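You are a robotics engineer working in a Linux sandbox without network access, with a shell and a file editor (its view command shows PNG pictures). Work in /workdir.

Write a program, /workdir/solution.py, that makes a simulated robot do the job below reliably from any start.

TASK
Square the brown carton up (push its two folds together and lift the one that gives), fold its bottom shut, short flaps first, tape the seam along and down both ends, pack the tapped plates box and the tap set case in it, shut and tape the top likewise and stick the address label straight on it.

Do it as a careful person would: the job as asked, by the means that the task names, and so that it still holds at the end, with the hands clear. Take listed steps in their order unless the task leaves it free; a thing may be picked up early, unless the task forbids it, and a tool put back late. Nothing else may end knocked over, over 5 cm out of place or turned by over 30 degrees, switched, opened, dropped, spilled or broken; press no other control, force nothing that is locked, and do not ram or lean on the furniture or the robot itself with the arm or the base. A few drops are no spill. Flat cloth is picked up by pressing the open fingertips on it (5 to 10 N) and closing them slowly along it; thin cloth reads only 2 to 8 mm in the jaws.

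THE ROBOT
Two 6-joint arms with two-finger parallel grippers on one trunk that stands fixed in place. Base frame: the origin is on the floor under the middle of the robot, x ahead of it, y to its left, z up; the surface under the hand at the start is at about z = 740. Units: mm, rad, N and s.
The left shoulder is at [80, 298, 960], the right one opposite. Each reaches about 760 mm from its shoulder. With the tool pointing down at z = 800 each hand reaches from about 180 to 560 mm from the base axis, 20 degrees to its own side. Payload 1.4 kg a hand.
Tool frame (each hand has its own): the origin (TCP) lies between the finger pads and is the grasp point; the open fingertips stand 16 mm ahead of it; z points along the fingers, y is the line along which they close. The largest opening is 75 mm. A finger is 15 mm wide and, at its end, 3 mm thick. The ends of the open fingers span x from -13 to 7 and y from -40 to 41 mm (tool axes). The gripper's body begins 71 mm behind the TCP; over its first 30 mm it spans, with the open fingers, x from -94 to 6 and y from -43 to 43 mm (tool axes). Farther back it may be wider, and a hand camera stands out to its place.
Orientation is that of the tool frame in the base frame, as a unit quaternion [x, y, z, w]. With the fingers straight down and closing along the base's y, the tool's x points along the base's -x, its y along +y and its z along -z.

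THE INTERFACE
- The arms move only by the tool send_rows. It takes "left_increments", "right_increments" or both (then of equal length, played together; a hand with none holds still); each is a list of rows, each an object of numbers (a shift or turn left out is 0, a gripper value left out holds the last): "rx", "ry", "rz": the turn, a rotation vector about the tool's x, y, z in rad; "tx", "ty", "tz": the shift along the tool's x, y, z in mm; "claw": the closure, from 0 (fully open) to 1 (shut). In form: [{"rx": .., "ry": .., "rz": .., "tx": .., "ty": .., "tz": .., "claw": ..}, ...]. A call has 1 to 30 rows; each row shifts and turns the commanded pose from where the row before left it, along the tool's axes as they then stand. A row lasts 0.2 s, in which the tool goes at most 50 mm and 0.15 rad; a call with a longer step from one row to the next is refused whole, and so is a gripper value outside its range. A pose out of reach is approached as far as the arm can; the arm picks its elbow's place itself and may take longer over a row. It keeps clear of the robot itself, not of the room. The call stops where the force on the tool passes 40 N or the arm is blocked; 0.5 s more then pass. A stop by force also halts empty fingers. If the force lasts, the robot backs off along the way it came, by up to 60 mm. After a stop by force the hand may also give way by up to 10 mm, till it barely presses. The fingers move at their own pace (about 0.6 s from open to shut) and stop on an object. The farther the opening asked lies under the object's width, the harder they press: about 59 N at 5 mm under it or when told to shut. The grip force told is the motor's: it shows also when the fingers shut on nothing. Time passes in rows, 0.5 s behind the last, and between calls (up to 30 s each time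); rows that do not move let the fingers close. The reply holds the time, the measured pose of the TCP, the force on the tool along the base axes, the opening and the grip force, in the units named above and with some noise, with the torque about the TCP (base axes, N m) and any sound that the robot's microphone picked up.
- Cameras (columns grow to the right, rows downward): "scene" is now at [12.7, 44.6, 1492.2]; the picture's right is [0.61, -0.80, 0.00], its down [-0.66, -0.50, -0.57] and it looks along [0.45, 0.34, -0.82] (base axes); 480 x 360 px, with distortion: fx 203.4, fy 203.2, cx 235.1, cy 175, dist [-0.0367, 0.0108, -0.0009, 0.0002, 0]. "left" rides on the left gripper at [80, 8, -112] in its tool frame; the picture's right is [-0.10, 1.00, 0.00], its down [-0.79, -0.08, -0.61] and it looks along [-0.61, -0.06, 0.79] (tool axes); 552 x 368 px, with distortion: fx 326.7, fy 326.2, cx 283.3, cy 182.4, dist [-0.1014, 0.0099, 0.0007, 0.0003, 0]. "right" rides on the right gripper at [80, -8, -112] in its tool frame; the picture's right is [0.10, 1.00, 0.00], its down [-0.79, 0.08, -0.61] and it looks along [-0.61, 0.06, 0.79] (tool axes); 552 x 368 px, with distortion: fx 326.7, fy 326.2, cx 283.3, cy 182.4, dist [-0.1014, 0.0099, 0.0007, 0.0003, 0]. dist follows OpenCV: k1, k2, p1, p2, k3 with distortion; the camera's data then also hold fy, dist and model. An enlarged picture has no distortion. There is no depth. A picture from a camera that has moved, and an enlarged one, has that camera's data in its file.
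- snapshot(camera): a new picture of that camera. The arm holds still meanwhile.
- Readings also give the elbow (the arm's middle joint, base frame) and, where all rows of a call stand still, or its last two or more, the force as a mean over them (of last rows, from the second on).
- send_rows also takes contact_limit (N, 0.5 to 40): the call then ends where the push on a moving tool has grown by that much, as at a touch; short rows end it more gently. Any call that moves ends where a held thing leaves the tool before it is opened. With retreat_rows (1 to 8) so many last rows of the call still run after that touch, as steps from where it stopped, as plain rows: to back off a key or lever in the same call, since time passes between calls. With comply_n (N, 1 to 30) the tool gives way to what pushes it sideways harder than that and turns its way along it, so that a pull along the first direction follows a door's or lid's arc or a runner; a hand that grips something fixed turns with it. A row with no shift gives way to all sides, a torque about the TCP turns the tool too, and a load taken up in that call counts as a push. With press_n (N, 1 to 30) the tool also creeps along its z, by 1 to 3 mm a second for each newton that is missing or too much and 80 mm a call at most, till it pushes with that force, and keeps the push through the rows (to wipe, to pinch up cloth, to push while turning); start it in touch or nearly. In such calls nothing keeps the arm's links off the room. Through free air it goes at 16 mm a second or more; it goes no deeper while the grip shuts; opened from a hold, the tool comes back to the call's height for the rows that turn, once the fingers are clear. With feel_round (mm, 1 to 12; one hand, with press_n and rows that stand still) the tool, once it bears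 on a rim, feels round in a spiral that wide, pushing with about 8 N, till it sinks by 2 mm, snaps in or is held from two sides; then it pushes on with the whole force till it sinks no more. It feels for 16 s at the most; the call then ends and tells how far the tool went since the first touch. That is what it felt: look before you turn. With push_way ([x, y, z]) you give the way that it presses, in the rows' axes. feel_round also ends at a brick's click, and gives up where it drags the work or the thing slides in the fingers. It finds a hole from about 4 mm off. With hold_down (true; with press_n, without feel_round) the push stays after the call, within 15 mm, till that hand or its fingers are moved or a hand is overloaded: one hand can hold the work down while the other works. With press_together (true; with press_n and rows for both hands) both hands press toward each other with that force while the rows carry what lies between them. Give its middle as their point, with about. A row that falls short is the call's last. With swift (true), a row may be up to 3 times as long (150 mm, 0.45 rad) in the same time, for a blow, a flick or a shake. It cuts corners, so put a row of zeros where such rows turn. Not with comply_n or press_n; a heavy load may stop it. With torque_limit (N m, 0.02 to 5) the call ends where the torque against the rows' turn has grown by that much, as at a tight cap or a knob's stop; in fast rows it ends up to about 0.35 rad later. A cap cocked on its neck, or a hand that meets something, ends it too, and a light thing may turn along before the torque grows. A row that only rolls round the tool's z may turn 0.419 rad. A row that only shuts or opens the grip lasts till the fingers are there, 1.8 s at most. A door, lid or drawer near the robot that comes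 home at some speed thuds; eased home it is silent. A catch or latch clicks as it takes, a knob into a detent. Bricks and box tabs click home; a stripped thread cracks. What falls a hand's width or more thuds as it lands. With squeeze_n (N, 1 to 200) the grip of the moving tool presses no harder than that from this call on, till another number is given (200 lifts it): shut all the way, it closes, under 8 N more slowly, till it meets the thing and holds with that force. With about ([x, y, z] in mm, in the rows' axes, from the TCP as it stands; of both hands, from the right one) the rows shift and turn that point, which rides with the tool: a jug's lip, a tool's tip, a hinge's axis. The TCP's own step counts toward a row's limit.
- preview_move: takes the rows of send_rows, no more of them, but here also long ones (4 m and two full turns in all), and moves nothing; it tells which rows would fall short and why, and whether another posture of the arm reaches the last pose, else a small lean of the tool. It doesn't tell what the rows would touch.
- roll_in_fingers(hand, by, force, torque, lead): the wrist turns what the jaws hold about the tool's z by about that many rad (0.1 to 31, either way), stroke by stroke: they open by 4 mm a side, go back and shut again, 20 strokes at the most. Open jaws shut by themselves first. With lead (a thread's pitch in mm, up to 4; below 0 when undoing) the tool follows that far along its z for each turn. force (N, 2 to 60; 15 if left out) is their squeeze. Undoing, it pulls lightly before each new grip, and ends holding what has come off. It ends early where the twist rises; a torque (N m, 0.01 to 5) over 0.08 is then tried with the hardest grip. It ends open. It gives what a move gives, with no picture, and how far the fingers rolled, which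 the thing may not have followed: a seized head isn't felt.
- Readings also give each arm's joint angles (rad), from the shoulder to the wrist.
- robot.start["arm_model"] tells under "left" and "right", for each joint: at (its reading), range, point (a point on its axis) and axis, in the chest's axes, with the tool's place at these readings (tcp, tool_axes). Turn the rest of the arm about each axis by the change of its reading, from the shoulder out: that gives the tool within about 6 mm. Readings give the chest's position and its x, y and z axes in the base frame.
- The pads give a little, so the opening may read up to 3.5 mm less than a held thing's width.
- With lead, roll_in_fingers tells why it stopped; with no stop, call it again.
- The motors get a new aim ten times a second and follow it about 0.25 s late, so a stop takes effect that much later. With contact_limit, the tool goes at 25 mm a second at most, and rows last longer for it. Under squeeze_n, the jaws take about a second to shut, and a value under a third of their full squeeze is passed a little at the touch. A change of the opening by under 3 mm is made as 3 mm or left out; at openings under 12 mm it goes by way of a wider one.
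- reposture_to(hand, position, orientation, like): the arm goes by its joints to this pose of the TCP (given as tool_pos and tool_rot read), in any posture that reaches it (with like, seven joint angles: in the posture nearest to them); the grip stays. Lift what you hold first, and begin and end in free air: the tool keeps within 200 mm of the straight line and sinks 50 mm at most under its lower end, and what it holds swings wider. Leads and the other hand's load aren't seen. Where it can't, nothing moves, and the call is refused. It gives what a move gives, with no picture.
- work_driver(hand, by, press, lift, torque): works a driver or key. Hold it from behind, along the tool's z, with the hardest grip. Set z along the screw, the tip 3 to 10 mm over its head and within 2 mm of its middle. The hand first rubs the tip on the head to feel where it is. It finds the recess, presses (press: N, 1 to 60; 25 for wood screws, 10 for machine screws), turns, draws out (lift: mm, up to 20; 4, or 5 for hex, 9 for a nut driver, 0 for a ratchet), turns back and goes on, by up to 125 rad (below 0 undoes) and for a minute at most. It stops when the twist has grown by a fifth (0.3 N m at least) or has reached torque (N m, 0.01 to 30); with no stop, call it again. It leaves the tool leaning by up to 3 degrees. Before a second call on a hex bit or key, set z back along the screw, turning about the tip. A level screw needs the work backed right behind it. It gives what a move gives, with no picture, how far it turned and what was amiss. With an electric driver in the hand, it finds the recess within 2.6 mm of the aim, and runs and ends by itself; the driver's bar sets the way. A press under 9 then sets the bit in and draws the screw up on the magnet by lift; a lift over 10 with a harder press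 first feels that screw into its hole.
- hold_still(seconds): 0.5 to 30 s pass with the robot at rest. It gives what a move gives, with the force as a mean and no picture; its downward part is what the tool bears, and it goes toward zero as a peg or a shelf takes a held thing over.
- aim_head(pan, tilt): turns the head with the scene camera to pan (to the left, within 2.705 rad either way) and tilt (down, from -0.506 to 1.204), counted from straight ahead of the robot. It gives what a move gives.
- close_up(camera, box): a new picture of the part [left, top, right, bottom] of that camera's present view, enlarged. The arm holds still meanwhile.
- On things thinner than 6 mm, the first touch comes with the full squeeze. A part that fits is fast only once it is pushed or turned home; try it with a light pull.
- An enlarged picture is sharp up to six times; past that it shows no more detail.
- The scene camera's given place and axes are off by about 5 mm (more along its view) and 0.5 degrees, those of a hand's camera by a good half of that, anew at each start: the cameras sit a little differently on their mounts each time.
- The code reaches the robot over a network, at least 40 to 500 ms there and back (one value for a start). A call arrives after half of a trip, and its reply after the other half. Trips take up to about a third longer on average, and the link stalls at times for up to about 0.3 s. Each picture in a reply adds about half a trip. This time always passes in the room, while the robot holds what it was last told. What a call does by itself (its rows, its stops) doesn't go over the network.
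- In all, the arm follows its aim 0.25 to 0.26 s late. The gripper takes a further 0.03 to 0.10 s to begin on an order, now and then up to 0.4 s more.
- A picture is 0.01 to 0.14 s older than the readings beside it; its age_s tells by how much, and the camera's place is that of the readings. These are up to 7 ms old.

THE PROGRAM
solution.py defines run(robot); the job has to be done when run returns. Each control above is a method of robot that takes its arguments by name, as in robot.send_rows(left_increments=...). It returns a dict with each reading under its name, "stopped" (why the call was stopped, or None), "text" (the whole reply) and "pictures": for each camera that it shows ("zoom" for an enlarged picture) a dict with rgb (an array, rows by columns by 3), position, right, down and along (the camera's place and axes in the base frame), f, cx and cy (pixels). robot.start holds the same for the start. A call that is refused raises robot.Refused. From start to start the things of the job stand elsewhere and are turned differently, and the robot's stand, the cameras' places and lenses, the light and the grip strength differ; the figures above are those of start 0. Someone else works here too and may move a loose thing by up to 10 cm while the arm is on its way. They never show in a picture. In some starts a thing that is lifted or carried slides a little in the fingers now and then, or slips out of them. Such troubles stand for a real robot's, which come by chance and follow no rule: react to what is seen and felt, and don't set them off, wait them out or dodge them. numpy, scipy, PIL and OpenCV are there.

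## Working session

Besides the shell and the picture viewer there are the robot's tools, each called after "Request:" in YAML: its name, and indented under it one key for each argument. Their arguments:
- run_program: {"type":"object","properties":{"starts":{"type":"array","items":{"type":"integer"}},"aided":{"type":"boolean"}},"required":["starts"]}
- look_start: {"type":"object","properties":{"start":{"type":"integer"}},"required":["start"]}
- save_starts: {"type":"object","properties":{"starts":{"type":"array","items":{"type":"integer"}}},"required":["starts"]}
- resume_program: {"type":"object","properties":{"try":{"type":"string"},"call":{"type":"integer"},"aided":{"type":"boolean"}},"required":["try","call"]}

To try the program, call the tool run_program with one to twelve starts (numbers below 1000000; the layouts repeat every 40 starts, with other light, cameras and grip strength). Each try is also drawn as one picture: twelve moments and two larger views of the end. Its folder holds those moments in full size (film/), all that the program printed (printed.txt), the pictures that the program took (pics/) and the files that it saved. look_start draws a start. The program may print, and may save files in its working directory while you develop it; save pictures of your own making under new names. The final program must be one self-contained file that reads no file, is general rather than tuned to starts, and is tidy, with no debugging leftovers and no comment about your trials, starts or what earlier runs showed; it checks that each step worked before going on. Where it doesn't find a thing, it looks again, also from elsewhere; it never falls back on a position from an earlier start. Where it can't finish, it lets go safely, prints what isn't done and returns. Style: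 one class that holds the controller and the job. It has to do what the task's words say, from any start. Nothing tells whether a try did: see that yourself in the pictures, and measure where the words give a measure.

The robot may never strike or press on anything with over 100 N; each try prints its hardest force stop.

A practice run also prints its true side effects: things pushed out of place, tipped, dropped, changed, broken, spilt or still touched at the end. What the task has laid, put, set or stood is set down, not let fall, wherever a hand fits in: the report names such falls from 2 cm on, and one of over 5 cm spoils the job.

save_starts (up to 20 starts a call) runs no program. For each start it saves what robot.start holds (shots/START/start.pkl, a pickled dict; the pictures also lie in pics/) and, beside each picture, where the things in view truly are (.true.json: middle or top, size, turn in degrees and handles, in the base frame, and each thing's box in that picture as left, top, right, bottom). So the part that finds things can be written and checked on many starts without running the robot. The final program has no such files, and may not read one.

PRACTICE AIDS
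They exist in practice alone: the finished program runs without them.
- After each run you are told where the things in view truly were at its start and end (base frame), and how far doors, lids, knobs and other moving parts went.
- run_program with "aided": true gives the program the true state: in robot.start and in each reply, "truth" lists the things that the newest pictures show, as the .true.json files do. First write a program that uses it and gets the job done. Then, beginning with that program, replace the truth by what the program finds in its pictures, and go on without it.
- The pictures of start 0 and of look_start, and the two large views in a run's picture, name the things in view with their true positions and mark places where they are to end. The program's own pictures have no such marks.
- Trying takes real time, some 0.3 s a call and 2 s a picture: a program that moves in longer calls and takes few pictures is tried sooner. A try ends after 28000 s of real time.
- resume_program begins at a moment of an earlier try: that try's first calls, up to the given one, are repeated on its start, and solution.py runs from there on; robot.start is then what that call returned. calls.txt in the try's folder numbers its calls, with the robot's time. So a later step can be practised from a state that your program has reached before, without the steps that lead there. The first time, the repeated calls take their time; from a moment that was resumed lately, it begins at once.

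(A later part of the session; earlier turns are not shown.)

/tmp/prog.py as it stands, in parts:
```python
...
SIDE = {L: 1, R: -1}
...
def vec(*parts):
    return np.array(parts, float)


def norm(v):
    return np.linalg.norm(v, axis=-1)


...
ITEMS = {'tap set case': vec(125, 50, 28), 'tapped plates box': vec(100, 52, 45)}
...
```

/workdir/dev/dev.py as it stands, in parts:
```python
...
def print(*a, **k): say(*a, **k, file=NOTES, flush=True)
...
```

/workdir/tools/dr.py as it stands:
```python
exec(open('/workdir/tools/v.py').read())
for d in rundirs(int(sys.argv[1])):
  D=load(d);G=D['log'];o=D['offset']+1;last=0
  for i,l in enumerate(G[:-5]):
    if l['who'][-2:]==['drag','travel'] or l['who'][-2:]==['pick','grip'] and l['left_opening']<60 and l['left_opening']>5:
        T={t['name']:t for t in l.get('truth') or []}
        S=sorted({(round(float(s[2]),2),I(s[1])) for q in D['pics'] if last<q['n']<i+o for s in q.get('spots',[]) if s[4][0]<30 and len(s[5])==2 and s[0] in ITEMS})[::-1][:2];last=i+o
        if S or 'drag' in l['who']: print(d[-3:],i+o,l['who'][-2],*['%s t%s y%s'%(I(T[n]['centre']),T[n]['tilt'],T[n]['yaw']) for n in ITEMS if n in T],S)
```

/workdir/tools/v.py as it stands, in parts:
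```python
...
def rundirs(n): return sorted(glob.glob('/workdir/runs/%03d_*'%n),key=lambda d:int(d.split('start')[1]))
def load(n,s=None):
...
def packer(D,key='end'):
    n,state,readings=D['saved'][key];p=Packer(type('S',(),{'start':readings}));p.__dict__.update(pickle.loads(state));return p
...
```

Request:
run_program:
  starts: [128,129,130,131,132,133,134,135,136,137,143,156]
  aided: true

```text
start 128: the program ran to its end; ended at 1303 s after 709 calls; force stops 0; side effects: none; picture: runs/116_start128/film.png
truly, at the start (base frame, mm): brown carton middle [465.0, -12.0, 742.0], turned -78.0 degrees; tapped plates box middle [410.0, 183.0, 762.0], turned -92.0 degrees; brown carton inside top [426.0, -20.0, 813.0], turned -78.0 degrees; tap set case middle [519.0, 269.0, 754.0], turned 76.0 degrees; address label middle [623.0, 200.0, 815.0], turned -76.0 degrees; brown carton front bottom flap middle [385.0, -29.0, 742.0], turned to 0.0 degrees (shut 90.0, open 0.0); brown carton left bottom flap middle [383.0, 1.0, 748.0], turned to 0.0 degrees (shut 90.0, open 0.0); brown carton back bottom flap middle [414.0, -166.0, 751.0], turned to 0.0 degrees (shut 90.0, open 0.0); brown carton left wall middle [459.0, 17.0, 748.0], turned to 2.0 degrees (shut 90.0, open 0.0); brown carton back wall middle [494.0, -149.0, 751.0], turned to 178.0 degrees (shut 90.0, open 0.0); thick washer middle [213.0, 451.0, 774.0], turned 0.0 degrees; brown carton left top flap middle [534.0, 33.0, 748.0], turned to 0.0 degrees (shut 90.0, open 0.0); brown carton front top flap middle [544.0, 5.0, 742.0], turned to 0.0 degrees (shut 90.0, open 0.0); brown carton back top flap middle [573.0, -132.0, 751.0], turned to 0.0 degrees (shut 90.0, open 0.0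); label feeder middle [648.0, 206.0, 777.0], turned -76.0 degrees; jig parts board middle [183.0, 565.0, 759.0], turned 0.0 degrees
truly, at the end (base frame, mm): brown carton middle [452.0, 23.0, 787.0], turned -35.0 degrees; tapped plates box middle [375.0, -48.0, 769.0], turned -33.0 degrees; address label middle [426.0, -16.0, 835.0], turned -125.0 degrees
truly, parts that move: brown carton front bottom flap turns from 90 (shut) to 0 (open) degrees: 0 at the start, 0 to 90.4 on the way, 90 at the end; brown carton left bottom flap turns from 90 (shut) to 0 (open) degrees: 0 at the start, -1.4 to 101.1 on the way, 89.7 at the end; brown carton back bottom flap turns from 90 (shut) to 0 (open) degrees: 0 at the start, 0 to 90.4 on the way, 90 at the end; brown carton left wall turns from 90 (shut) to 0 (open) degrees: 2 at the start, 2 to 135 on the way, 87.4 at the end; brown carton back wall turns from 90 (shut) to 0 (open) degrees: 178 at the start, 45 to 178 on the way, 92.6 at the end; brown carton left top flap turns from 90 (shut) to 0 (open) degrees: 0 at the start, 0 to 98 on the way, 90 at the end; brown carton front top flap turns from 90 (shut) to 0 (open) degrees: 0 at the start, -0.3 to 90.4 on the way, 90.3 at the end; brown carton back top flap turns from 90 (shut) to 0 (open) degrees: 0 at the start, -0.4 to 90.4 on the way, 90.2 at the end
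DONE []

start 129: the program ran to its end; ended at 1282 s after 700 calls; force stops 0; side effects: none; picture: runs/116_start129/film.png
truly, at the start (base frame, mm): brown carton middle [415.0, -1.0, 742.0], turned -78.0 degrees; tapped plates box middle [341.0, 169.0, 762.0], turned -154.0 degrees; brown carton inside top [376.0, -9.0, 813.0], turned -78.0 degrees; tap set case middle [483.0, 289.0, 754.0], turned 62.0 degrees; address label middle [600.0, 253.0, 815.0], turned -74.0 degrees; brown carton front bottom flap middle [335.0, -18.0, 742.0], turned to 0.0 degrees (shut 90.0, open 0.0); brown carton left bottom flap middle [333.0, 12.0, 748.0], turned to 0.0 degrees (shut 90.0, open 0.0); brown carton back bottom flap middle [365.0, -155.0, 751.0], turned to 0.0 degrees (shut 90.0, open 0.0); brown carton left wall middle [408.0, 29.0, 748.0], turned to 2.0 degrees (shut 90.0, open 0.0); brown carton back wall middle [445.0, -138.0, 751.0], turned to 178.0 degrees (shut 90.0, open 0.0); brown carton left top flap middle [484.0, 45.0, 748.0], turned to 0.0 degrees (shut 90.0, open 0.0); brown carton front top flap middle [494.0, 16.0, 742.0], turned to 0.0 degrees (shut 90.0, open 0.0); brown carton back top flap middle [524.0, -120.0, 751.0], turned to 0.0 degrees (shut 90.0, open 0.0); label feeder middle [625.0, 261.0, 777.0], turned -74.0 degrees; knurled thumb nut middle [103.0, 558.0, 773.0], turned 0.0 degrees; red tape gun middle [441.0, -381.0, 769.0], turned 8.0 degrees
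truly, at the end (base frame, mm): brown carton middle [436.0, 19.0, 787.0], turned -37.0 degrees; tapped plates box middle [359.0, -48.0, 769.0], turned 141.0 degrees; address label middle [410.0, -18.0, 835.0], turned -127.0 degrees
truly, parts that move: brown carton front bottom flap turns from 90 (shut) to 0 (open) degrees: 0 at the start, 0 to 90.4 on the way, 90 at the end; brown carton left bottom flap turns from 90 (shut) to 0 (open) degrees: 0 at the start, -1.7 to 100.3 on the way, 89.7 at the end; brown carton back bottom flap turns from 90 (shut) to 0 (open) degrees: 0 at the start, 0 to 90.4 on the way, 90 at the end; brown carton left wall turns from 90 (shut) to 0 (open) degrees: 2 at the start, 2 to 135 on the way, 87.3 at the end; brown carton back wall turns from 90 (shut) to 0 (open) degrees: 178 at the start, 45 to 178 on the way, 92.7 at the end; brown carton left top flap turns from 90 (shut) to 0 (open) degrees: 0 at the start, -0.4 to 97.5 on the way, 90 at the end; brown carton front top flap turns from 90 (shut) to 0 (open) degrees: 0 at the start, -1.6 to 90.4 on the way, 90.3 at the end; brown carton back top flap turns from 90 (shut) to 0 (open) degrees: 0 at the start, -1.9 to 90.4 on the way, 90.2 at the end
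DONE []

start 130: the program ran to its end; ended at 1334 s after 772 calls; force stops 0; side effects: none; picture: runs/116_start130/film.png
truly, at the start (base frame, mm): brown carton middle [462.0, -60.0, 742.0], turned -90.0 degrees; tapped plates box middle [397.0, 123.0, 762.0], turned -177.0 degrees; brown carton inside top [422.0, -60.0, 813.0], turned -90.0 degrees; tap set case middle [545.0, 78.0, 754.0], turned 6.0 degrees; address label middle [622.0, 190.0, 815.0], turned -90.0 degrees; brown carton front bottom flap middle [381.0, -60.0, 742.0], turned to 0.0 degrees (shut 90.0, open 0.0); brown carton left bottom flap middle [385.0, -30.0, 748.0], turned to 0.0 degrees (shut 90.0, open 0.0); brown carton back bottom flap middle [381.0, -200.0, 751.0], turned to 0.0 degrees (shut 90.0, open 0.0); brown carton left wall middle [462.0, -30.0, 748.0], turned to 2.0 degrees (shut 90.0, open 0.0); brown carton back wall middle [462.0, -200.0, 751.0], turned to 178.0 degrees (shut 90.0, open 0.0); brown carton left top flap middle [539.0, -30.0, 748.0], turned to 0.0 degrees (shut 90.0, open 0.0); brown carton front top flap middle [543.0, -60.0, 742.0], turned to 0.0 degrees (shut 90.0, open 0.0); brown carton back top flap middle [543.0, -200.0, 751.0], turned to 0.0 degrees (shut 90.0, open 0.0); thick washer middle [213.0, 451.0, 774.0], turned 0.0 degrees; label feeder middle [648.0, 190.0, 777.0], turned -90.0 degrees; red tape gun middle [501.0, -426.0, 769.0], turned 10.0 degrees
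truly, at the end (base frame, mm): brown carton middle [447.0, 14.0, 787.0], turned -38.0 degrees; tapped plates box middle [369.0, -54.0, 769.0], turned 144.0 degrees; address label middle [420.0, -24.0, 835.0], turned -128.0 degrees
truly, parts that move: brown carton front bottom flap turns from 90 (shut) to 0 (open) degrees: 0 at the start, 0 to 90.4 on the way, 90 at the end; brown carton left bottom flap turns from 90 (shut) to 0 (open) degrees: 0 at the start, -1.3 to 100.2 on the way, 89.7 at the end; brown carton back bottom flap turns from 90 (shut) to 0 (open) degrees: 0 at the start, 0 to 90.4 on the way, 90 at the end; brown carton left wall turns from 90 (shut) to 0 (open) degrees: 2 at the start, 2 to 135 on the way, 87.4 at the end; brown carton back wall turns from 90 (shut) to 0 (open) degrees: 178 at the start, 45 to 178 on the way, 92.6 at the end; brown carton left top flap turns from 90 (shut) to 0 (open) degrees: 0 at the start, -0.3 to 99.1 on the way, 90 at the end; brown carton front top flap turns from 90 (shut) to 0 (open) degrees: 0 at the start, -0.5 to 90.4 on the way, 90.3 at the end; brown carton back top flap turns from 90 (shut) to 0 (open) degrees: 0 at the start, -0.8 to 90.4 on the way, 90.3 at the end
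DONE ['10#505 stopped in row 22 (left hand): the held thing']

start 131: the program ran to its end; ended at 1293 s after 715 calls; force stops 0; side effects: none; picture: runs/116_start131/film.png
truly, at the start (base frame, mm): brown carton middle [349.0, -44.0, 742.0], turned -65.0 degrees; tapped plates box middle [333.0, 181.0, 762.0], turned -59.0 degrees; brown carton inside top [314.0, -61.0, 813.0], turned -65.0 degrees; tap set case middle [497.0, 253.0, 754.0], turned 60.0 degrees; address label middle [610.0, 261.0, 815.0], turned -83.0 degrees; brown carton left bottom flap middle [267.0, -50.0, 748.0], turned to 0.0 degrees (shut 90.0, open 0.0); brown carton left wall middle [337.0, -17.0, 748.0], turned to 2.0 degrees (shut 90.0, open 0.0); brown carton front bottom flap middle [276.0, -79.0, 742.0], turned to 0.0 degrees (shut 90.0, open 0.0); brown carton back bottom flap middle [336.0, -205.0, 751.0], turned to 0.0 degrees (shut 90.0, open 0.0); brown carton back wall middle [409.0, -170.0, 751.0], turned to 178.0 degrees (shut 90.0, open 0.0); brown carton left top flap middle [406.0, 16.0, 748.0], turned to 0.0 degrees (shut 90.0, open 0.0); brown carton front top flap middle [423.0, -9.0, 742.0], turned to 0.0 degrees (shut 90.0, open 0.0); brown carton back top flap middle [483.0, -136.0, 751.0], turned to 0.0 degrees (shut 90.0, open 0.0); label feeder middle [636.0, 264.0, 777.0], turned -83.0 degrees; leaflet middle [658.0, -51.0, 873.0], turned -89.0 degrees; red tape gun middle [445.0, -385.0, 769.0], turned 9.0 degrees
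truly, at the end (base frame, mm): brown carton middle [436.0, 14.0, 787.0], turned -35.0 degrees; tapped plates box middle [359.0, -59.0, 769.0], turned -37.0 degrees; address label middle [410.0, -24.0, 835.0], turned -125.0 degrees
truly, parts that move: brown carton left bottom flap turns from 90 (shut) to 0 (open) degrees: 0 at the start, -1.8 to 101.1 on the way, 89.7 at the end; brown carton left wall turns from 90 (shut) to 0 (open) degrees: 2 at the start, 2 to 135 on the way, 88.1 at the end; brown carton front bottom flap turns from 90 (shut) to 0 (open) degrees: 0 at the start, 0 to 90.4 on the way, 90 at the end; brown carton back bottom flap turns from 90 (shut) to 0 (open) degrees: 0 at the start, 0 to 90.4 on the way, 90 at the end; brown carton back wall turns from 90 (shut) to 0 (open) degrees: 178 at the start, 45 to 178 on the way, 91.9 at the end; brown carton left top flap turns from 90 (shut) to 0 (open) degrees: 0 at the start, -0.5 to 98 on the way, 90 at the end; brown carton front top flap turns from 90 (shut) to 0 (open) degrees: 0 at the start, -1.3 to 90.4 on the way, 90.3 at the end; brown carton back top flap turns from 90 (shut) to 0 (open) degrees: 0 at the start, -0.4 to 90.4 on the way, 90.3 at the end
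DONE []

start 132: the program ran to its end; ended at 1358 s after 713 calls; force stops 0; side effects: none; picture: runs/116_start132/film.png
truly, at the start (base frame, mm): tapped plates box middle [302.0, 198.0, 762.0], turned 4.0 degrees; brown carton inside top [416.0, -48.0, 813.0], turned -97.0 degrees; tap set case middle [518.0, 185.0, 754.0], turned -92.0 degrees; address label middle [650.0, 175.0, 815.0], turned -86.0 degrees; brown carton back bottom flap middle [358.0, -182.0, 751.0], turned to 0.0 degrees (shut 90.0, open 0.0); brown carton front bottom flap middle [375.0, -43.0, 742.0], turned to 0.0 degrees (shut 90.0, open 0.0); brown carton left bottom flap middle [382.0, -14.0, 748.0], turned to 0.0 degrees (shut 90.0, open 0.0); brown carton back wall middle [439.0, -192.0, 751.0], turned to 178.0 degrees (shut 90.0, open 0.0); brown carton left wall middle [459.0, -23.0, 748.0], turned to 2.0 degrees (shut 90.0, open 0.0); brown carton back top flap middle [520.0, -202.0, 751.0], turned to 0.0 degrees (shut 90.0, open 0.0); brown carton front top flap middle [536.0, -63.0, 742.0], turned to 0.0 degrees (shut 90.0, open 0.0); brown carton left top flap middle [536.0, -32.0, 748.0], turned to 0.0 degrees (shut 90.0, open 0.0); thick washer middle [213.0, 451.0, 774.0], turned 0.0 degrees; red tape gun middle [490.0, -380.0, 769.0], turned 0.0 degrees
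truly, at the end (base frame, mm): brown carton middle [451.0, 11.0, 787.0], turned -37.0 degrees; tapped plates box middle [378.0, -56.0, 769.0], turned -35.0 degrees; address label middle [422.0, -21.0, 835.0], turned -126.0 degrees
truly, parts that move: brown carton back bottom flap turns from 90 (shut) to 0 (open) degrees: 0 at the start, -0.4 to 90.4 on the way, 90 at the end; brown carton front bottom flap turns from 90 (shut) to 0 (open) degrees: 0 at the start, 0 to 90.4 on the way, 90 at the end; brown carton left bottom flap turns from 90 (shut) to 0 (open) degrees: 0 at the start, -1.6 to 100.7 on the way, 89.7 at the end; brown carton back wall turns from 90 (shut) to 0 (open) degrees: 178 at the start, 45 to 178 on the way, 91.6 at the end; brown carton left wall turns from 90 (shut) to 0 (open) degrees: 2 at the start, 2 to 135 on the way, 88.4 at the end; brown carton back top flap turns from 90 (shut) to 0 (open) degrees: 0 at the start, -0.5 to 90.3 on the way, 90.2 at the end; brown carton front top flap turns from 90 (shut) to 0 (open) degrees: 0 at the start, -0.4 to 90.4 on the way, 90.3 at the end; brown carton left top flap turns from 90 (shut) to 0 (open) degrees: 0 at the start, -0.1 to 96.9 on the way, 90 at the end
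DONE []

start 133: the program ran to its end; ended at 1615 s after 756 calls; force stops 0; side effects: none; picture: runs/116_start133/film.png
truly, at the start (base frame, mm): brown carton middle [425.0, -72.0, 742.0], turned -85.0 degrees; tapped plates box middle [343.0, 181.0, 762.0], turned 148.0 degrees; brown carton inside top [385.0, -76.0, 813.0], turned -85.0 degrees; tap set case middle [448.0, 189.0, 754.0], turned -93.0 degrees; address label middle [546.0, 237.0, 815.0], turned -91.0 degrees; brown carton left bottom flap middle [345.0, -49.0, 748.0], turned to 0.0 degrees (shut 90.0, open 0.0); brown carton front bottom flap middle [344.0, -80.0, 742.0], turned to 0.0 degrees (shut 90.0, open 0.0); brown carton left wall middle [422.0, -42.0, 748.0], turned to 2.0 degrees (shut 90.0, open 0.0); brown carton back bottom flap middle [356.0, -219.0, 751.0], turned to 0.0 degrees (shut 90.0, open 0.0); brown carton back wall middle [437.0, -212.0, 751.0], turned to 178.0 degrees (shut 90.0, open 0.0); brown carton left top flap middle [499.0, -35.0, 748.0], turned to 0.0 degrees (shut 90.0, open 0.0); brown carton front top flap middle [506.0, -65.0, 742.0], turned to 0.0 degrees (shut 90.0, open 0.0); label feeder middle [572.0, 237.0, 777.0], turned -91.0 degrees; brown carton back top flap middle [518.0, -204.0, 751.0], turned to 0.0 degrees (shut 90.0, open 0.0); thick washer middle [213.0, 451.0, 774.0], turned 0.0 degrees; leaflet middle [707.0, -104.0, 873.0], turned -89.0 degrees
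truly, at the end (base frame, mm): brown carton middle [451.0, 14.0, 787.0], turned -37.0 degrees; tapped plates box middle [374.0, -53.0, 769.0], turned 142.0 degrees; address label middle [427.0, -24.0, 835.0], turned -127.0 degrees
truly, parts that move: brown carton left bottom flap turns from 90 (shut) to 0 (open) degrees: 0 at the start, -1.1 to 100.8 on the way, 89.7 at the end; brown carton front bottom flap turns from 90 (shut) to 0 (open) degrees: 0 at the start, 0 to 90.4 on the way, 90 at the end; brown carton left wall turns from 90 (shut) to 0 (open) degrees: 2 at the start, 2 to 135 on the way, 87.4 at the end; brown carton back bottom flap turns from 90 (shut) to 0 (open) degrees: 0 at the start, 0 to 90.4 on the way, 90 at the end; brown carton back wall turns from 90 (shut) to 0 (open) degrees: 178 at the start, 45 to 178 on the way, 92.6 at the end; brown carton left top flap turns from 90 (shut) to 0 (open) degrees: 0 at the start, 0 to 97.3 on the way, 90 at the end; brown carton front top flap turns from 90 (shut) to 0 (open) degrees: 0 at the start, -0.8 to 90.4 on the way, 90.3 at the end; brown carton back top flap turns from 90 (shut) to 0 (open) degrees: 0 at the start, -1 to 90.4 on the way, 90.3 at the end
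DONE []

start 134: the program ran to its end; ended at 1316 s after 708 calls; force stops 0; side effects: none; picture: runs/116_start134/film.png
truly, at the start (base frame, mm): brown carton middle [462.0, -60.0, 742.0], turned -90.0 degrees; tapped plates box middle [384.0, 226.0, 762.0], turned 10.0 degrees; brown carton inside top [422.0, -60.0, 813.0], turned -90.0 degrees; tap set case middle [507.0, 114.0, 754.0], turned 71.0 degrees; address label middle [622.0, 190.0, 815.0], turned -90.0 degrees; brown carton front bottom flap middle [381.0, -60.0, 742.0], turned to 0.0 degrees (shut 90.0, open 0.0); brown carton left bottom flap middle [385.0, -30.0, 748.0], turned to 0.0 degrees (shut 90.0, open 0.0); knurled thumb nut middle [213.0, 508.0, 773.0], turned 0.0 degrees; thick washer middle [213.0, 451.0, 774.0], turned 0.0 degrees; brown carton back bottom flap middle [381.0, -200.0, 751.0], turned to 0.0 degrees (shut 90.0, open 0.0); drill bush middle [213.0, 565.0, 759.0], turned 0.0 degrees; brown carton left wall middle [462.0, -30.0, 748.0], turned to 2.0 degrees (shut 90.0, open 0.0); jig parts board middle [183.0, 565.0, 759.0], turned 0.0 degrees; brown carton back wall middle [462.0, -200.0, 751.0], turned to 178.0 degrees (shut 90.0, open 0.0); brown carton left top flap middle [539.0, -30.0, 748.0], turned to 0.0 degrees (shut 90.0, open 0.0); brown carton front top flap middle [543.0, -60.0, 742.0], turned to 0.0 degrees (shut 90.0, open 0.0)
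truly, at the end (base frame, mm): brown carton middle [451.0, 26.0, 787.0], turned -34.0 degrees; tapped plates box middle [376.0, -48.0, 769.0], turned -32.0 degrees; address label middle [425.0, -14.0, 835.0], turned -124.0 degrees
truly, parts that move: brown carton front bottom flap turns from 90 (shut) to 0 (open) degrees: 0 at the start, 0 to 90.3 on the way, 90 at the end; brown carton left bottom flap turns from 90 (shut) to 0 (open) degrees: 0 at the start, -1.4 to 101.2 on the way, 89.7 at the end; brown carton back bottom flap turns from 90 (shut) to 0 (open) degrees: 0 at the start, 0 to 90.4 on the way, 90 at the end; brown carton left wall turns from 90 (shut) to 0 (open) degrees: 2 at the start, 2 to 135 on the way, 88.2 at the end; brown carton back wall turns from 90 (shut) to 0 (open) degrees: 178 at the start, 45 to 178 on the way, 91.8 at the end; brown carton left top flap turns from 90 (shut) to 0 (open) degrees: 0 at the start, -0.7 to 97.5 on the way, 90 at the end; brown carton front top flap turns from 90 (shut) to 0 (open) degrees: 0 at the start, -1.3 to 90.4 on the way, 90.3 at the end; brown carton back top flap turns from 90 (shut) to 0 (open) degrees: 0 at the start, -0.9 to 90.4 on the way, 90.2 at the end
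DONE []

start 135: the program ran to its end; ended at 1502 s after 688 calls; force stops 0; side effects: none; picture: runs/116_start135/film.png
truly, at the start (base frame, mm): brown carton middle [490.0, -61.0, 742.0], turned -82.0 degrees; tapped plates box middle [375.0, 272.0, 762.0], turned 103.0 degrees; brown carton inside top [451.0, -67.0, 813.0], turned -82.0 degrees; tap set case middle [520.0, 301.0, 754.0], turned -92.0 degrees; address label middle [681.0, 175.0, 815.0], turned -97.0 degrees; brown carton left bottom flap middle [409.0, -42.0, 748.0], turned to 0.0 degrees (shut 90.0, open 0.0); brown carton front bottom flap middle [410.0, -73.0, 742.0], turned to 0.0 degrees (shut 90.0, open 0.0); brown carton back bottom flap middle [430.0, -211.0, 751.0], turned to 0.0 degrees (shut 90.0, open 0.0); brown carton left wall middle [486.0, -31.0, 748.0], turned to 2.0 degrees (shut 90.0, open 0.0); brown carton back wall middle [511.0, -199.0, 751.0], turned to 178.0 degrees (shut 90.0, open 0.0); brown carton left top flap middle [562.0, -20.0, 748.0], turned to 0.0 degrees (shut 90.0, open 0.0); brown carton front top flap middle [571.0, -49.0, 742.0], turned to 0.0 degrees (shut 90.0, open 0.0); thick washer middle [213.0, 451.0, 774.0], turned 0.0 degrees; brown carton back top flap middle [591.0, -187.0, 751.0], turned to 0.0 degrees (shut 90.0, open 0.0); red tape gun middle [470.0, -397.0, 769.0], turned 7.0 degrees
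truly, at the end (base frame, mm): brown carton middle [452.0, 29.0, 787.0], turned -34.0 degrees; tapped plates box middle [381.0, -43.0, 769.0], turned -31.0 degrees; address label middle [428.0, -11.0, 835.0], turned -124.0 degrees
truly, parts that move: brown carton left bottom flap turns from 90 (shut) to 0 (open) degrees: 0 at the start, -1.1 to 101.4 on the way, 89.7 at the end; brown carton front bottom flap turns from 90 (shut) to 0 (open) degrees: 0 at the start, 0 to 90.4 on the way, 90 at the end; brown carton back bottom flap turns from 90 (shut) to 0 (open) degrees: 0 at the start, -1.4 to 90.4 on the way, 90 at the end; brown carton left wall turns from 90 (shut) to 0 (open) degrees: 2 at the start, 2 to 135 on the way, 87.4 at the end; brown carton back wall turns from 90 (shut) to 0 (open) degrees: 178 at the start, 45 to 178 on the way, 92.6 at the end; brown carton left top flap turns from 90 (shut) to 0 (open) degrees: 0 at the start, 0 to 98.1 on the way, 90 at the end; brown carton front top flap turns from 90 (shut) to 0 (open) degrees: 0 at the start, -1.1 to 90.4 on the way, 90.3 at the end; brown carton back top flap turns from 90 (shut) to 0 (open) degrees: 0 at the start, -2 to 90.4 on the way, 90.2 at the end
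DONE []

start 136: the program ran to its end; ended at 1348 s after 712 calls; force stops 0; side effects: none; picture: runs/116_start136/film.png
truly, at the start (base frame, mm): brown carton middle [399.0, 14.0, 742.0], turned -84.0 degrees; tapped plates box middle [394.0, 205.0, 762.0], turned -32.0 degrees; brown carton inside top [359.0, 10.0, 813.0], turned -84.0 degrees; tap set case middle [391.0, 370.0, 754.0], turned -168.0 degrees; address label middle [637.0, 281.0, 815.0], turned -65.0 degrees; brown carton left bottom flap middle [319.0, 37.0, 748.0], turned to 0.0 degrees (shut 90.0, open 0.0); brown carton front bottom flap middle [318.0, 6.0, 742.0], turned to 0.0 degrees (shut 90.0, open 0.0); brown carton left wall middle [396.0, 44.0, 748.0], turned to 2.0 degrees (shut 90.0, open 0.0); brown carton back bottom flap middle [331.0, -133.0, 751.0], turned to 0.0 degrees (shut 90.0, open 0.0); brown carton back wall middle [412.0, -125.0, 751.0], turned to 178.0 degrees (shut 90.0, open 0.0); brown carton left top flap middle [473.0, 52.0, 748.0], turned to 0.0 degrees (shut 90.0, open 0.0); brown carton front top flap middle [480.0, 22.0, 742.0], turned to 0.0 degrees (shut 90.0, open 0.0); brown carton back top flap middle [493.0, -117.0, 751.0], turned to 0.0 degrees (shut 90.0, open 0.0); thick washer middle [213.0, 501.0, 774.0], turned 0.0 degrees; label feeder middle [661.0, 292.0, 777.0], turned -65.0 degrees; leaflet middle [695.0, -21.0, 873.0], turned -88.0 degrees
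truly, at the end (base frame, mm): brown carton middle [441.0, 17.0, 787.0], turned -35.0 degrees; tapped plates box middle [366.0, -52.0, 769.0], turned -35.0 degrees; address label middle [413.0, -22.0, 835.0], turned -125.0 degrees
truly, parts that move: brown carton left bottom flap turns from 90 (shut) to 0 (open) degrees: 0 at the start, -1.4 to 99.7 on the way, 89.7 at the end; brown carton front bottom flap turns from 90 (shut) to 0 (open) degrees: 0 at the start, 0 to 90.4 on the way, 90 at the end; brown carton left wall turns from 90 (shut) to 0 (open) degrees: 2 at the start, 2 to 135 on the way, 88 at the end; brown carton back bottom flap turns from 90 (shut) to 0 (open) degrees: 0 at the start, 0 to 90.4 on the way, 90 at the end; brown carton back wall turns from 90 (shut) to 0 (open) degrees: 178 at the start, 45 to 178 on the way, 92 at the end; brown carton left top flap turns from 90 (shut) to 0 (open) degrees: 0 at the start, -0.3 to 97 on the way, 90 at the end; brown carton front top flap turns from 90 (shut) to 0 (open) degrees: 0 at the start, -1 to 90.4 on the way, 90.3 at the end; brown carton back top flap turns from 90 (shut) to 0 (open) degrees: 0 at the start, -2.4 to 90.4 on the way, 90.2 at the end
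DONE ['7#332 stopped in row 1 (right hand): the held thing']

start 137: the program ran to its end; ended at 1312 s after 716 calls; force stops 0; side effects: none; picture: runs/116_start137/film.png
truly, at the start (base frame, mm): brown carton middle [372.0, -23.0, 742.0], turned -84.0 degrees; tapped plates box middle [286.0, 150.0, 762.0], turned 138.0 degrees; brown carton inside top [333.0, -27.0, 813.0], turned -84.0 degrees; tap set case middle [483.0, 198.0, 754.0], turned 113.0 degrees; address label middle [612.0, 228.0, 815.0], turned -96.0 degrees; brown carton front bottom flap middle [291.0, -32.0, 742.0], turned to 0.0 degrees (shut 90.0, open 0.0); brown carton left bottom flap middle [292.0, -1.0, 748.0], turned to 0.0 degrees (shut 90.0, open 0.0); brown carton back bottom flap middle [306.0, -171.0, 751.0], turned to 0.0 degrees (shut 90.0, open 0.0); brown carton left wall middle [369.0, 7.0, 748.0], turned to 2.0 degrees (shut 90.0, open 0.0); brown carton back wall middle [387.0, -162.0, 751.0], turned to 178.0 degrees (shut 90.0, open 0.0); brown carton front top flap middle [453.0, -14.0, 742.0], turned to 0.0 degrees (shut 90.0, open 0.0); brown carton left top flap middle [446.0, 15.0, 748.0], turned to 0.0 degrees (shut 90.0, open 0.0); brown carton back top flap middle [468.0, -153.0, 751.0], turned to 0.0 degrees (shut 90.0, open 0.0); thick washer middle [213.0, 451.0, 774.0], turned 0.0 degrees; label feeder middle [638.0, 225.0, 777.0], turned -96.0 degrees; knurled thumb nut middle [213.0, 508.0, 773.0], turned 0.0 degrees
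truly, at the end (base frame, mm): brown carton middle [443.0, 19.0, 787.0], turned -37.0 degrees; tapped plates box middle [364.0, -49.0, 769.0], turned 141.0 degrees; address label middle [415.0, -20.0, 835.0], turned -127.0 degrees
truly, parts that move: brown carton front bottom flap turns from 90 (shut) to 0 (open) degrees: 0 at the start, 0 to 90.4 on the way, 90 at the end; brown carton left bottom flap turns from 90 (shut) to 0 (open) degrees: 0 at the start, -1.2 to 101.4 on the way, 89.7 at the end; brown carton back bottom flap turns from 90 (shut) to 0 (open) degrees: 0 at the start, 0 to 90.4 on the way, 90 at the end; brown carton left wall turns from 90 (shut) to 0 (open) degrees: 2 at the start, 2 to 135 on the way, 87.9 at the end; brown carton back wall turns from 90 (shut) to 0 (open) degrees: 178 at the start, 45 to 178 on the way, 92.1 at the end; brown carton front top flap turns from 90 (shut) to 0 (open) degrees: 0 at the start, -0.8 to 90.4 on the way, 90.3 at the end; brown carton left top flap turns from 90 (shut) to 0 (open) degrees: 0 at the start, -0.6 to 98.2 on the way, 90 at the end; brown carton back top flap turns from 90 (shut) to 0 (open) degrees: 0 at the start, -0.5 to 90.4 on the way, 90.2 at the end
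DONE []

start 143: the program ran to its end; ended at 1649 s after 824 calls; force stops 0; side effects: none; picture: runs/116_start143/film.png
truly, at the start (base frame, mm): brown carton middle [416.0, -9.0, 742.0], turned -99.0 degrees; tapped plates box middle [298.0, 342.0, 762.0], turned 5.0 degrees; brown carton inside top [377.0, -2.0, 813.0], turned -99.0 degrees; tap set case middle [380.0, 218.0, 754.0], turned -82.0 degrees; address label middle [537.0, 281.0, 815.0], turned -82.0 degrees; brown carton back bottom flap middle [313.0, -134.0, 751.0], turned to 0.0 degrees (shut 90.0, open 0.0); brown carton front bottom flap middle [336.0, 4.0, 742.0], turned to 0.0 degrees (shut 90.0, open 0.0); brown carton left bottom flap middle [345.0, 34.0, 748.0], turned to 0.0 degrees (shut 90.0, open 0.0); brown carton back wall middle [394.0, -147.0, 751.0], turned to 178.0 degrees (shut 90.0, open 0.0); brown carton left wall middle [421.0, 21.0, 748.0], turned to 2.0 degrees (shut 90.0, open 0.0); label feeder middle [563.0, 284.0, 777.0], turned -82.0 degrees; brown carton back top flap middle [474.0, -160.0, 751.0], turned to 0.0 degrees (shut 90.0, open 0.0); brown carton front top flap middle [496.0, -22.0, 742.0], turned to 0.0 degrees (shut 90.0, open 0.0); brown carton left top flap middle [497.0, 9.0, 748.0], turned to 0.0 degrees (shut 90.0, open 0.0); red tape gun middle [373.0, -349.0, 769.0], turned 5.0 degrees; leaflet middle [641.0, -80.0, 873.0], turned -90.0 degrees
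truly, at the end (base frame, mm): brown carton middle [434.0, 19.0, 787.0], turned -36.0 degrees; tapped plates box middle [359.0, -52.0, 769.0], turned -33.0 degrees; address label middle [408.0, -19.0, 835.0], turned -125.0 degrees
truly, parts that move: brown carton back bottom flap turns from 90 (shut) to 0 (open) degrees: 0 at the start, 0 to 90.4 on the way, 90 at the end; brown carton front bottom flap turns from 90 (shut) to 0 (open) degrees: 0 at the start, 0 to 90.4 on the way, 90 at the end; brown carton left bottom flap turns from 90 (shut) to 0 (open) degrees: 0 at the start, -2 to 100.8 on the way, 89.7 at the end; brown carton back wall turns from 90 (shut) to 0 (open) degrees: 178 at the start, 45 to 178 on the way, 92 at the end; brown carton left wall turns from 90 (shut) to 0 (open) degrees: 2 at the start, 2 to 135 on the way, 88 at the end; brown carton back top flap turns from 90 (shut) to 0 (open) degrees: 0 at the start, -1.1 to 90.4 on the way, 90.2 at the end; brown carton front top flap turns from 90 (shut) to 0 (open) degrees: 0 at the start, -0.5 to 90.4 on the way, 90.3 at the end; brown carton left top flap turns from 90 (shut) to 0 (open) degrees: 0 at the start, -0.1 to 98.1 on the way, 90 at the end
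DONE []

start 156: the program ran to its end; ended at 1296 s after 717 calls; force stops 0; side effects: none; picture: runs/116_start156/film.png
truly, at the start (base frame, mm): brown carton middle [362.0, -10.0, 742.0], turned -90.0 degrees; tapped plates box middle [354.0, 155.0, 762.0], turned -3.0 degrees; brown carton inside top [322.0, -10.0, 813.0], turned -90.0 degrees; tap set case middle [403.0, 334.0, 754.0], turned 130.0 degrees; address label middle [522.0, 240.0, 815.0], turned -90.0 degrees; brown carton left bottom flap middle [285.0, 20.0, 748.0], turned to 0.0 degrees (shut 90.0, open 0.0); brown carton front bottom flap middle [281.0, -10.0, 742.0], turned to 0.0 degrees (shut 90.0, open 0.0); brown carton left wall middle [362.0, 20.0, 748.0], turned to 2.0 degrees (shut 90.0, open 0.0); brown carton back bottom flap middle [281.0, -150.0, 751.0], turned to 0.0 degrees (shut 90.0, open 0.0); brown carton back wall middle [362.0, -150.0, 751.0], turned to 178.0 degrees (shut 90.0, open 0.0); brown carton left top flap middle [439.0, 20.0, 748.0], turned to 0.0 degrees (shut 90.0, open 0.0); brown carton front top flap middle [443.0, -10.0, 742.0], turned to 0.0 degrees (shut 90.0, open 0.0); brown carton back top flap middle [443.0, -150.0, 751.0], turned to 0.0 degrees (shut 90.0, open 0.0); label feeder middle [548.0, 240.0, 777.0], turned -90.0 degrees; leaflet middle [641.0, -80.0, 873.0], turned -90.0 degrees; knurled thumb nut middle [113.0, 558.0, 773.0], turned 0.0 degrees
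truly, at the end (base frame, mm): brown carton middle [432.0, 15.0, 787.0], turned -37.0 degrees; tapped plates box middle [354.0, -53.0, 769.0], turned -35.0 degrees; address label middle [404.0, -24.0, 835.0], turned -127.0 degrees
truly, parts that move: brown carton left bottom flap turns from 90 (shut) to 0 (open) degrees: 0 at the start, -1.8 to 100.6 on the way, 89.7 at the end; brown carton front bottom flap turns from 90 (shut) to 0 (open) degrees: 0 at the start, 0 to 90.4 on the way, 90 at the end; brown carton left wall turns from 90 (shut) to 0 (open) degrees: 2 at the start, 2 to 135 on the way, 88.3 at the end; brown carton back bottom flap turns from 90 (shut) to 0 (open) degrees: 0 at the start, 0 to 90.4 on the way, 90 at the end; brown carton back wall turns from 90 (shut) to 0 (open) degrees: 178 at the start, 45 to 178 on the way, 91.7 at the end; brown carton left top flap turns from 90 (shut) to 0 (open) degrees: 0 at the start, -0.3 to 98.5 on the way, 90 at the end; brown carton front top flap turns from 90 (shut) to 0 (open) degrees: 0 at the start, -0.8 to 90.4 on the way, 90.3 at the end; brown carton back top flap turns from 90 (shut) to 0 (open) degrees: 0 at the start, -2.7 to 90.4 on the way, 90.3 at the end
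DONE []
```

```bash
cd /workdir; cat > tools/big.py <<'E'
"""largest forces per step, tape passes, drags"""
exec(open('/workdir/tools/v.py').read())
for d in rundirs(int(sys.argv[1])):
    D=load(d);G=D['log'];K=sorted((v[0],k) for k,v in D['saved'].items() if k!='end')
    passes=sum('run_tape' in l['who'] and not any('run_tape' in m['who'] or 'roll' in m['who'] for m in G[max(i-6,0):i]) for i,l in enumerate(G))
    F=sorted(((int(norm(vec(*l[h+'_wrist_force']))),h[0],i+1,l['who'][-3][:10]) for i,l in enumerate(G) if L+'_wrist_force' in l for h in SIDE),reverse=True)
    T=[t for l in G for t in l.get('truth') or [] if t['name']=='leaflet']
    p=packer(D,2)
    print(d[-3:],'passes',passes,'calls',np.diff([0]+[n for n,k in K]),F[:2],'leaflet',np.ptp([t['centre'] for t in T],axis=0),[int(p.things[n][1]) for n in ITEMS])
E
python3 tools/big.py 116; python3 tools/dr.py 116; grep -v "^key" runs/116_start143/notes.txt | cut -c1-180; python3 tools/proof.py 116 130 136 143 156 128
```

```text
128 passes 2 calls [141  77  18  11  27  41  87  49  11  32  18  26  42  65  18  19  22] [(27, 'l', 373, 'run_tape'), (26, 'l', 382, 'run_tape')] leaflet [0. 0. 0.] [268, 499]
129 passes 2 calls [140  77  29  11  27  40  82  47  11  31  18  26  40  63  17  19  17] [(25, 'l', 622, 'run_tape'), (25, 'l', 613, 'run_tape')] leaflet [0. 0. 0.] [289, 498]
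130 passes 2 calls [144  99  29  11  28  38  88  48  11  69  18  27  39  65  17  19  17] [(27, 'l', 690, 'run_tape'), (26, 'l', 695, 'run_tape')] leaflet [0. 0. 0.] [338, 499]
131 passes 2 calls [142  98  29  11  26  39  82  50  11  18  18  27  41  65  17  19  17] [(26, 'l', 638, 'run_tape'), (26, 'l', 633, 'run_tape')] leaflet [0. 0. 0.] [379, 500]
132 passes 2 calls [143  99  29  11  28  39  80  48  11  19  18  27  39  64  17  19  17] [(25, 'l', 634, 'run_tape'), (25, 'l', 633, 'run_tape')] leaflet [0. 0. 0.] [339, 499]
133 passes 2 calls [142 133  29  11  28  41  91  48  11  18  18  26  39  63  17  19  17] [(26, 'l', 446, 'run_tape'), (26, 'l', 445, 'run_tape')] leaflet [0. 0. 0.] [371, 497]
134 passes 2 calls [139  99  29  11  27  40  81  47  11  18  18  26  38  66  17  19  17] [(26, 'l', 631, 'run_tape'), (26, 'l', 630, 'run_tape')] leaflet [0. 0. 0.] [340, 501]
135 passes 2 calls [140  89  18  11  28  42  79  49  11  18  18  26  38  63  17  19  17] [(25, 'l', 602, 'run_tape'), (24, 'l', 610, 'run_tape')] leaflet [0. 0. 0.] [296, 500]
136 passes 2 calls [141  77  18  11  26  40 113  48  11  19  18  26  41  64  18  19  17] [(27, 'l', 397, 'run_tape'), (26, 'l', 626, 'run_tape')] leaflet [0. 0. 0.] [371, 500]
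137 passes 2 calls [142  99  29  11  27  40  82  49  11  18  19  26  40  65  17  19  17] [(27, 'l', 638, 'run_tape'), (27, 'l', 637, 'run_tape')] leaflet [0. 0. 0.] [341, 500]
143 passes 3 calls [159 117  30  11  27  39 149  49  11  18  18  26  40  66  18  19  22] [(26, 'l', 499, 'run_tape'), (26, 'l', 498, 'run_tape')] leaflet [6. 2. 0.] [460, 339]
156 passes 2 calls [148  86  29  11  27  39  86  49  11  19  19  26  40  64  17  19  22] [(27, 'l', 634, 'run_tape'), (27, 'l', 632, 'run_tape')] leaflet [1. 0. 0.] [334, 500]
130 554 pick [476 178 754] t0 y78.0 [365 497 762] t0 y180.0 [(0.99, '[464 177 72 -20 12 0]'), (0.99, '[464 177 -108 20 -12 0]')]
133 541 pick [445 366 754] t0 y-1.0 [378 493 762] t0 y179.0 [(0.97, '[430 369 2 0 5 0]'), (0.97, '[430 366 2 2 5 0]')]
label [-6.7 -4.5 -1. ] gun [-12.7   2.1   1.3] carton [-9.8 -2.  -1. ] tap se [-6.7 -2.2 -0.5] tapped [-5.1 -2.2 -0.2] 
  there? label scene True [ 0.5 -0.6  0.9] 0.78 pic 219
calls 824 pics 235 cpu 82
```

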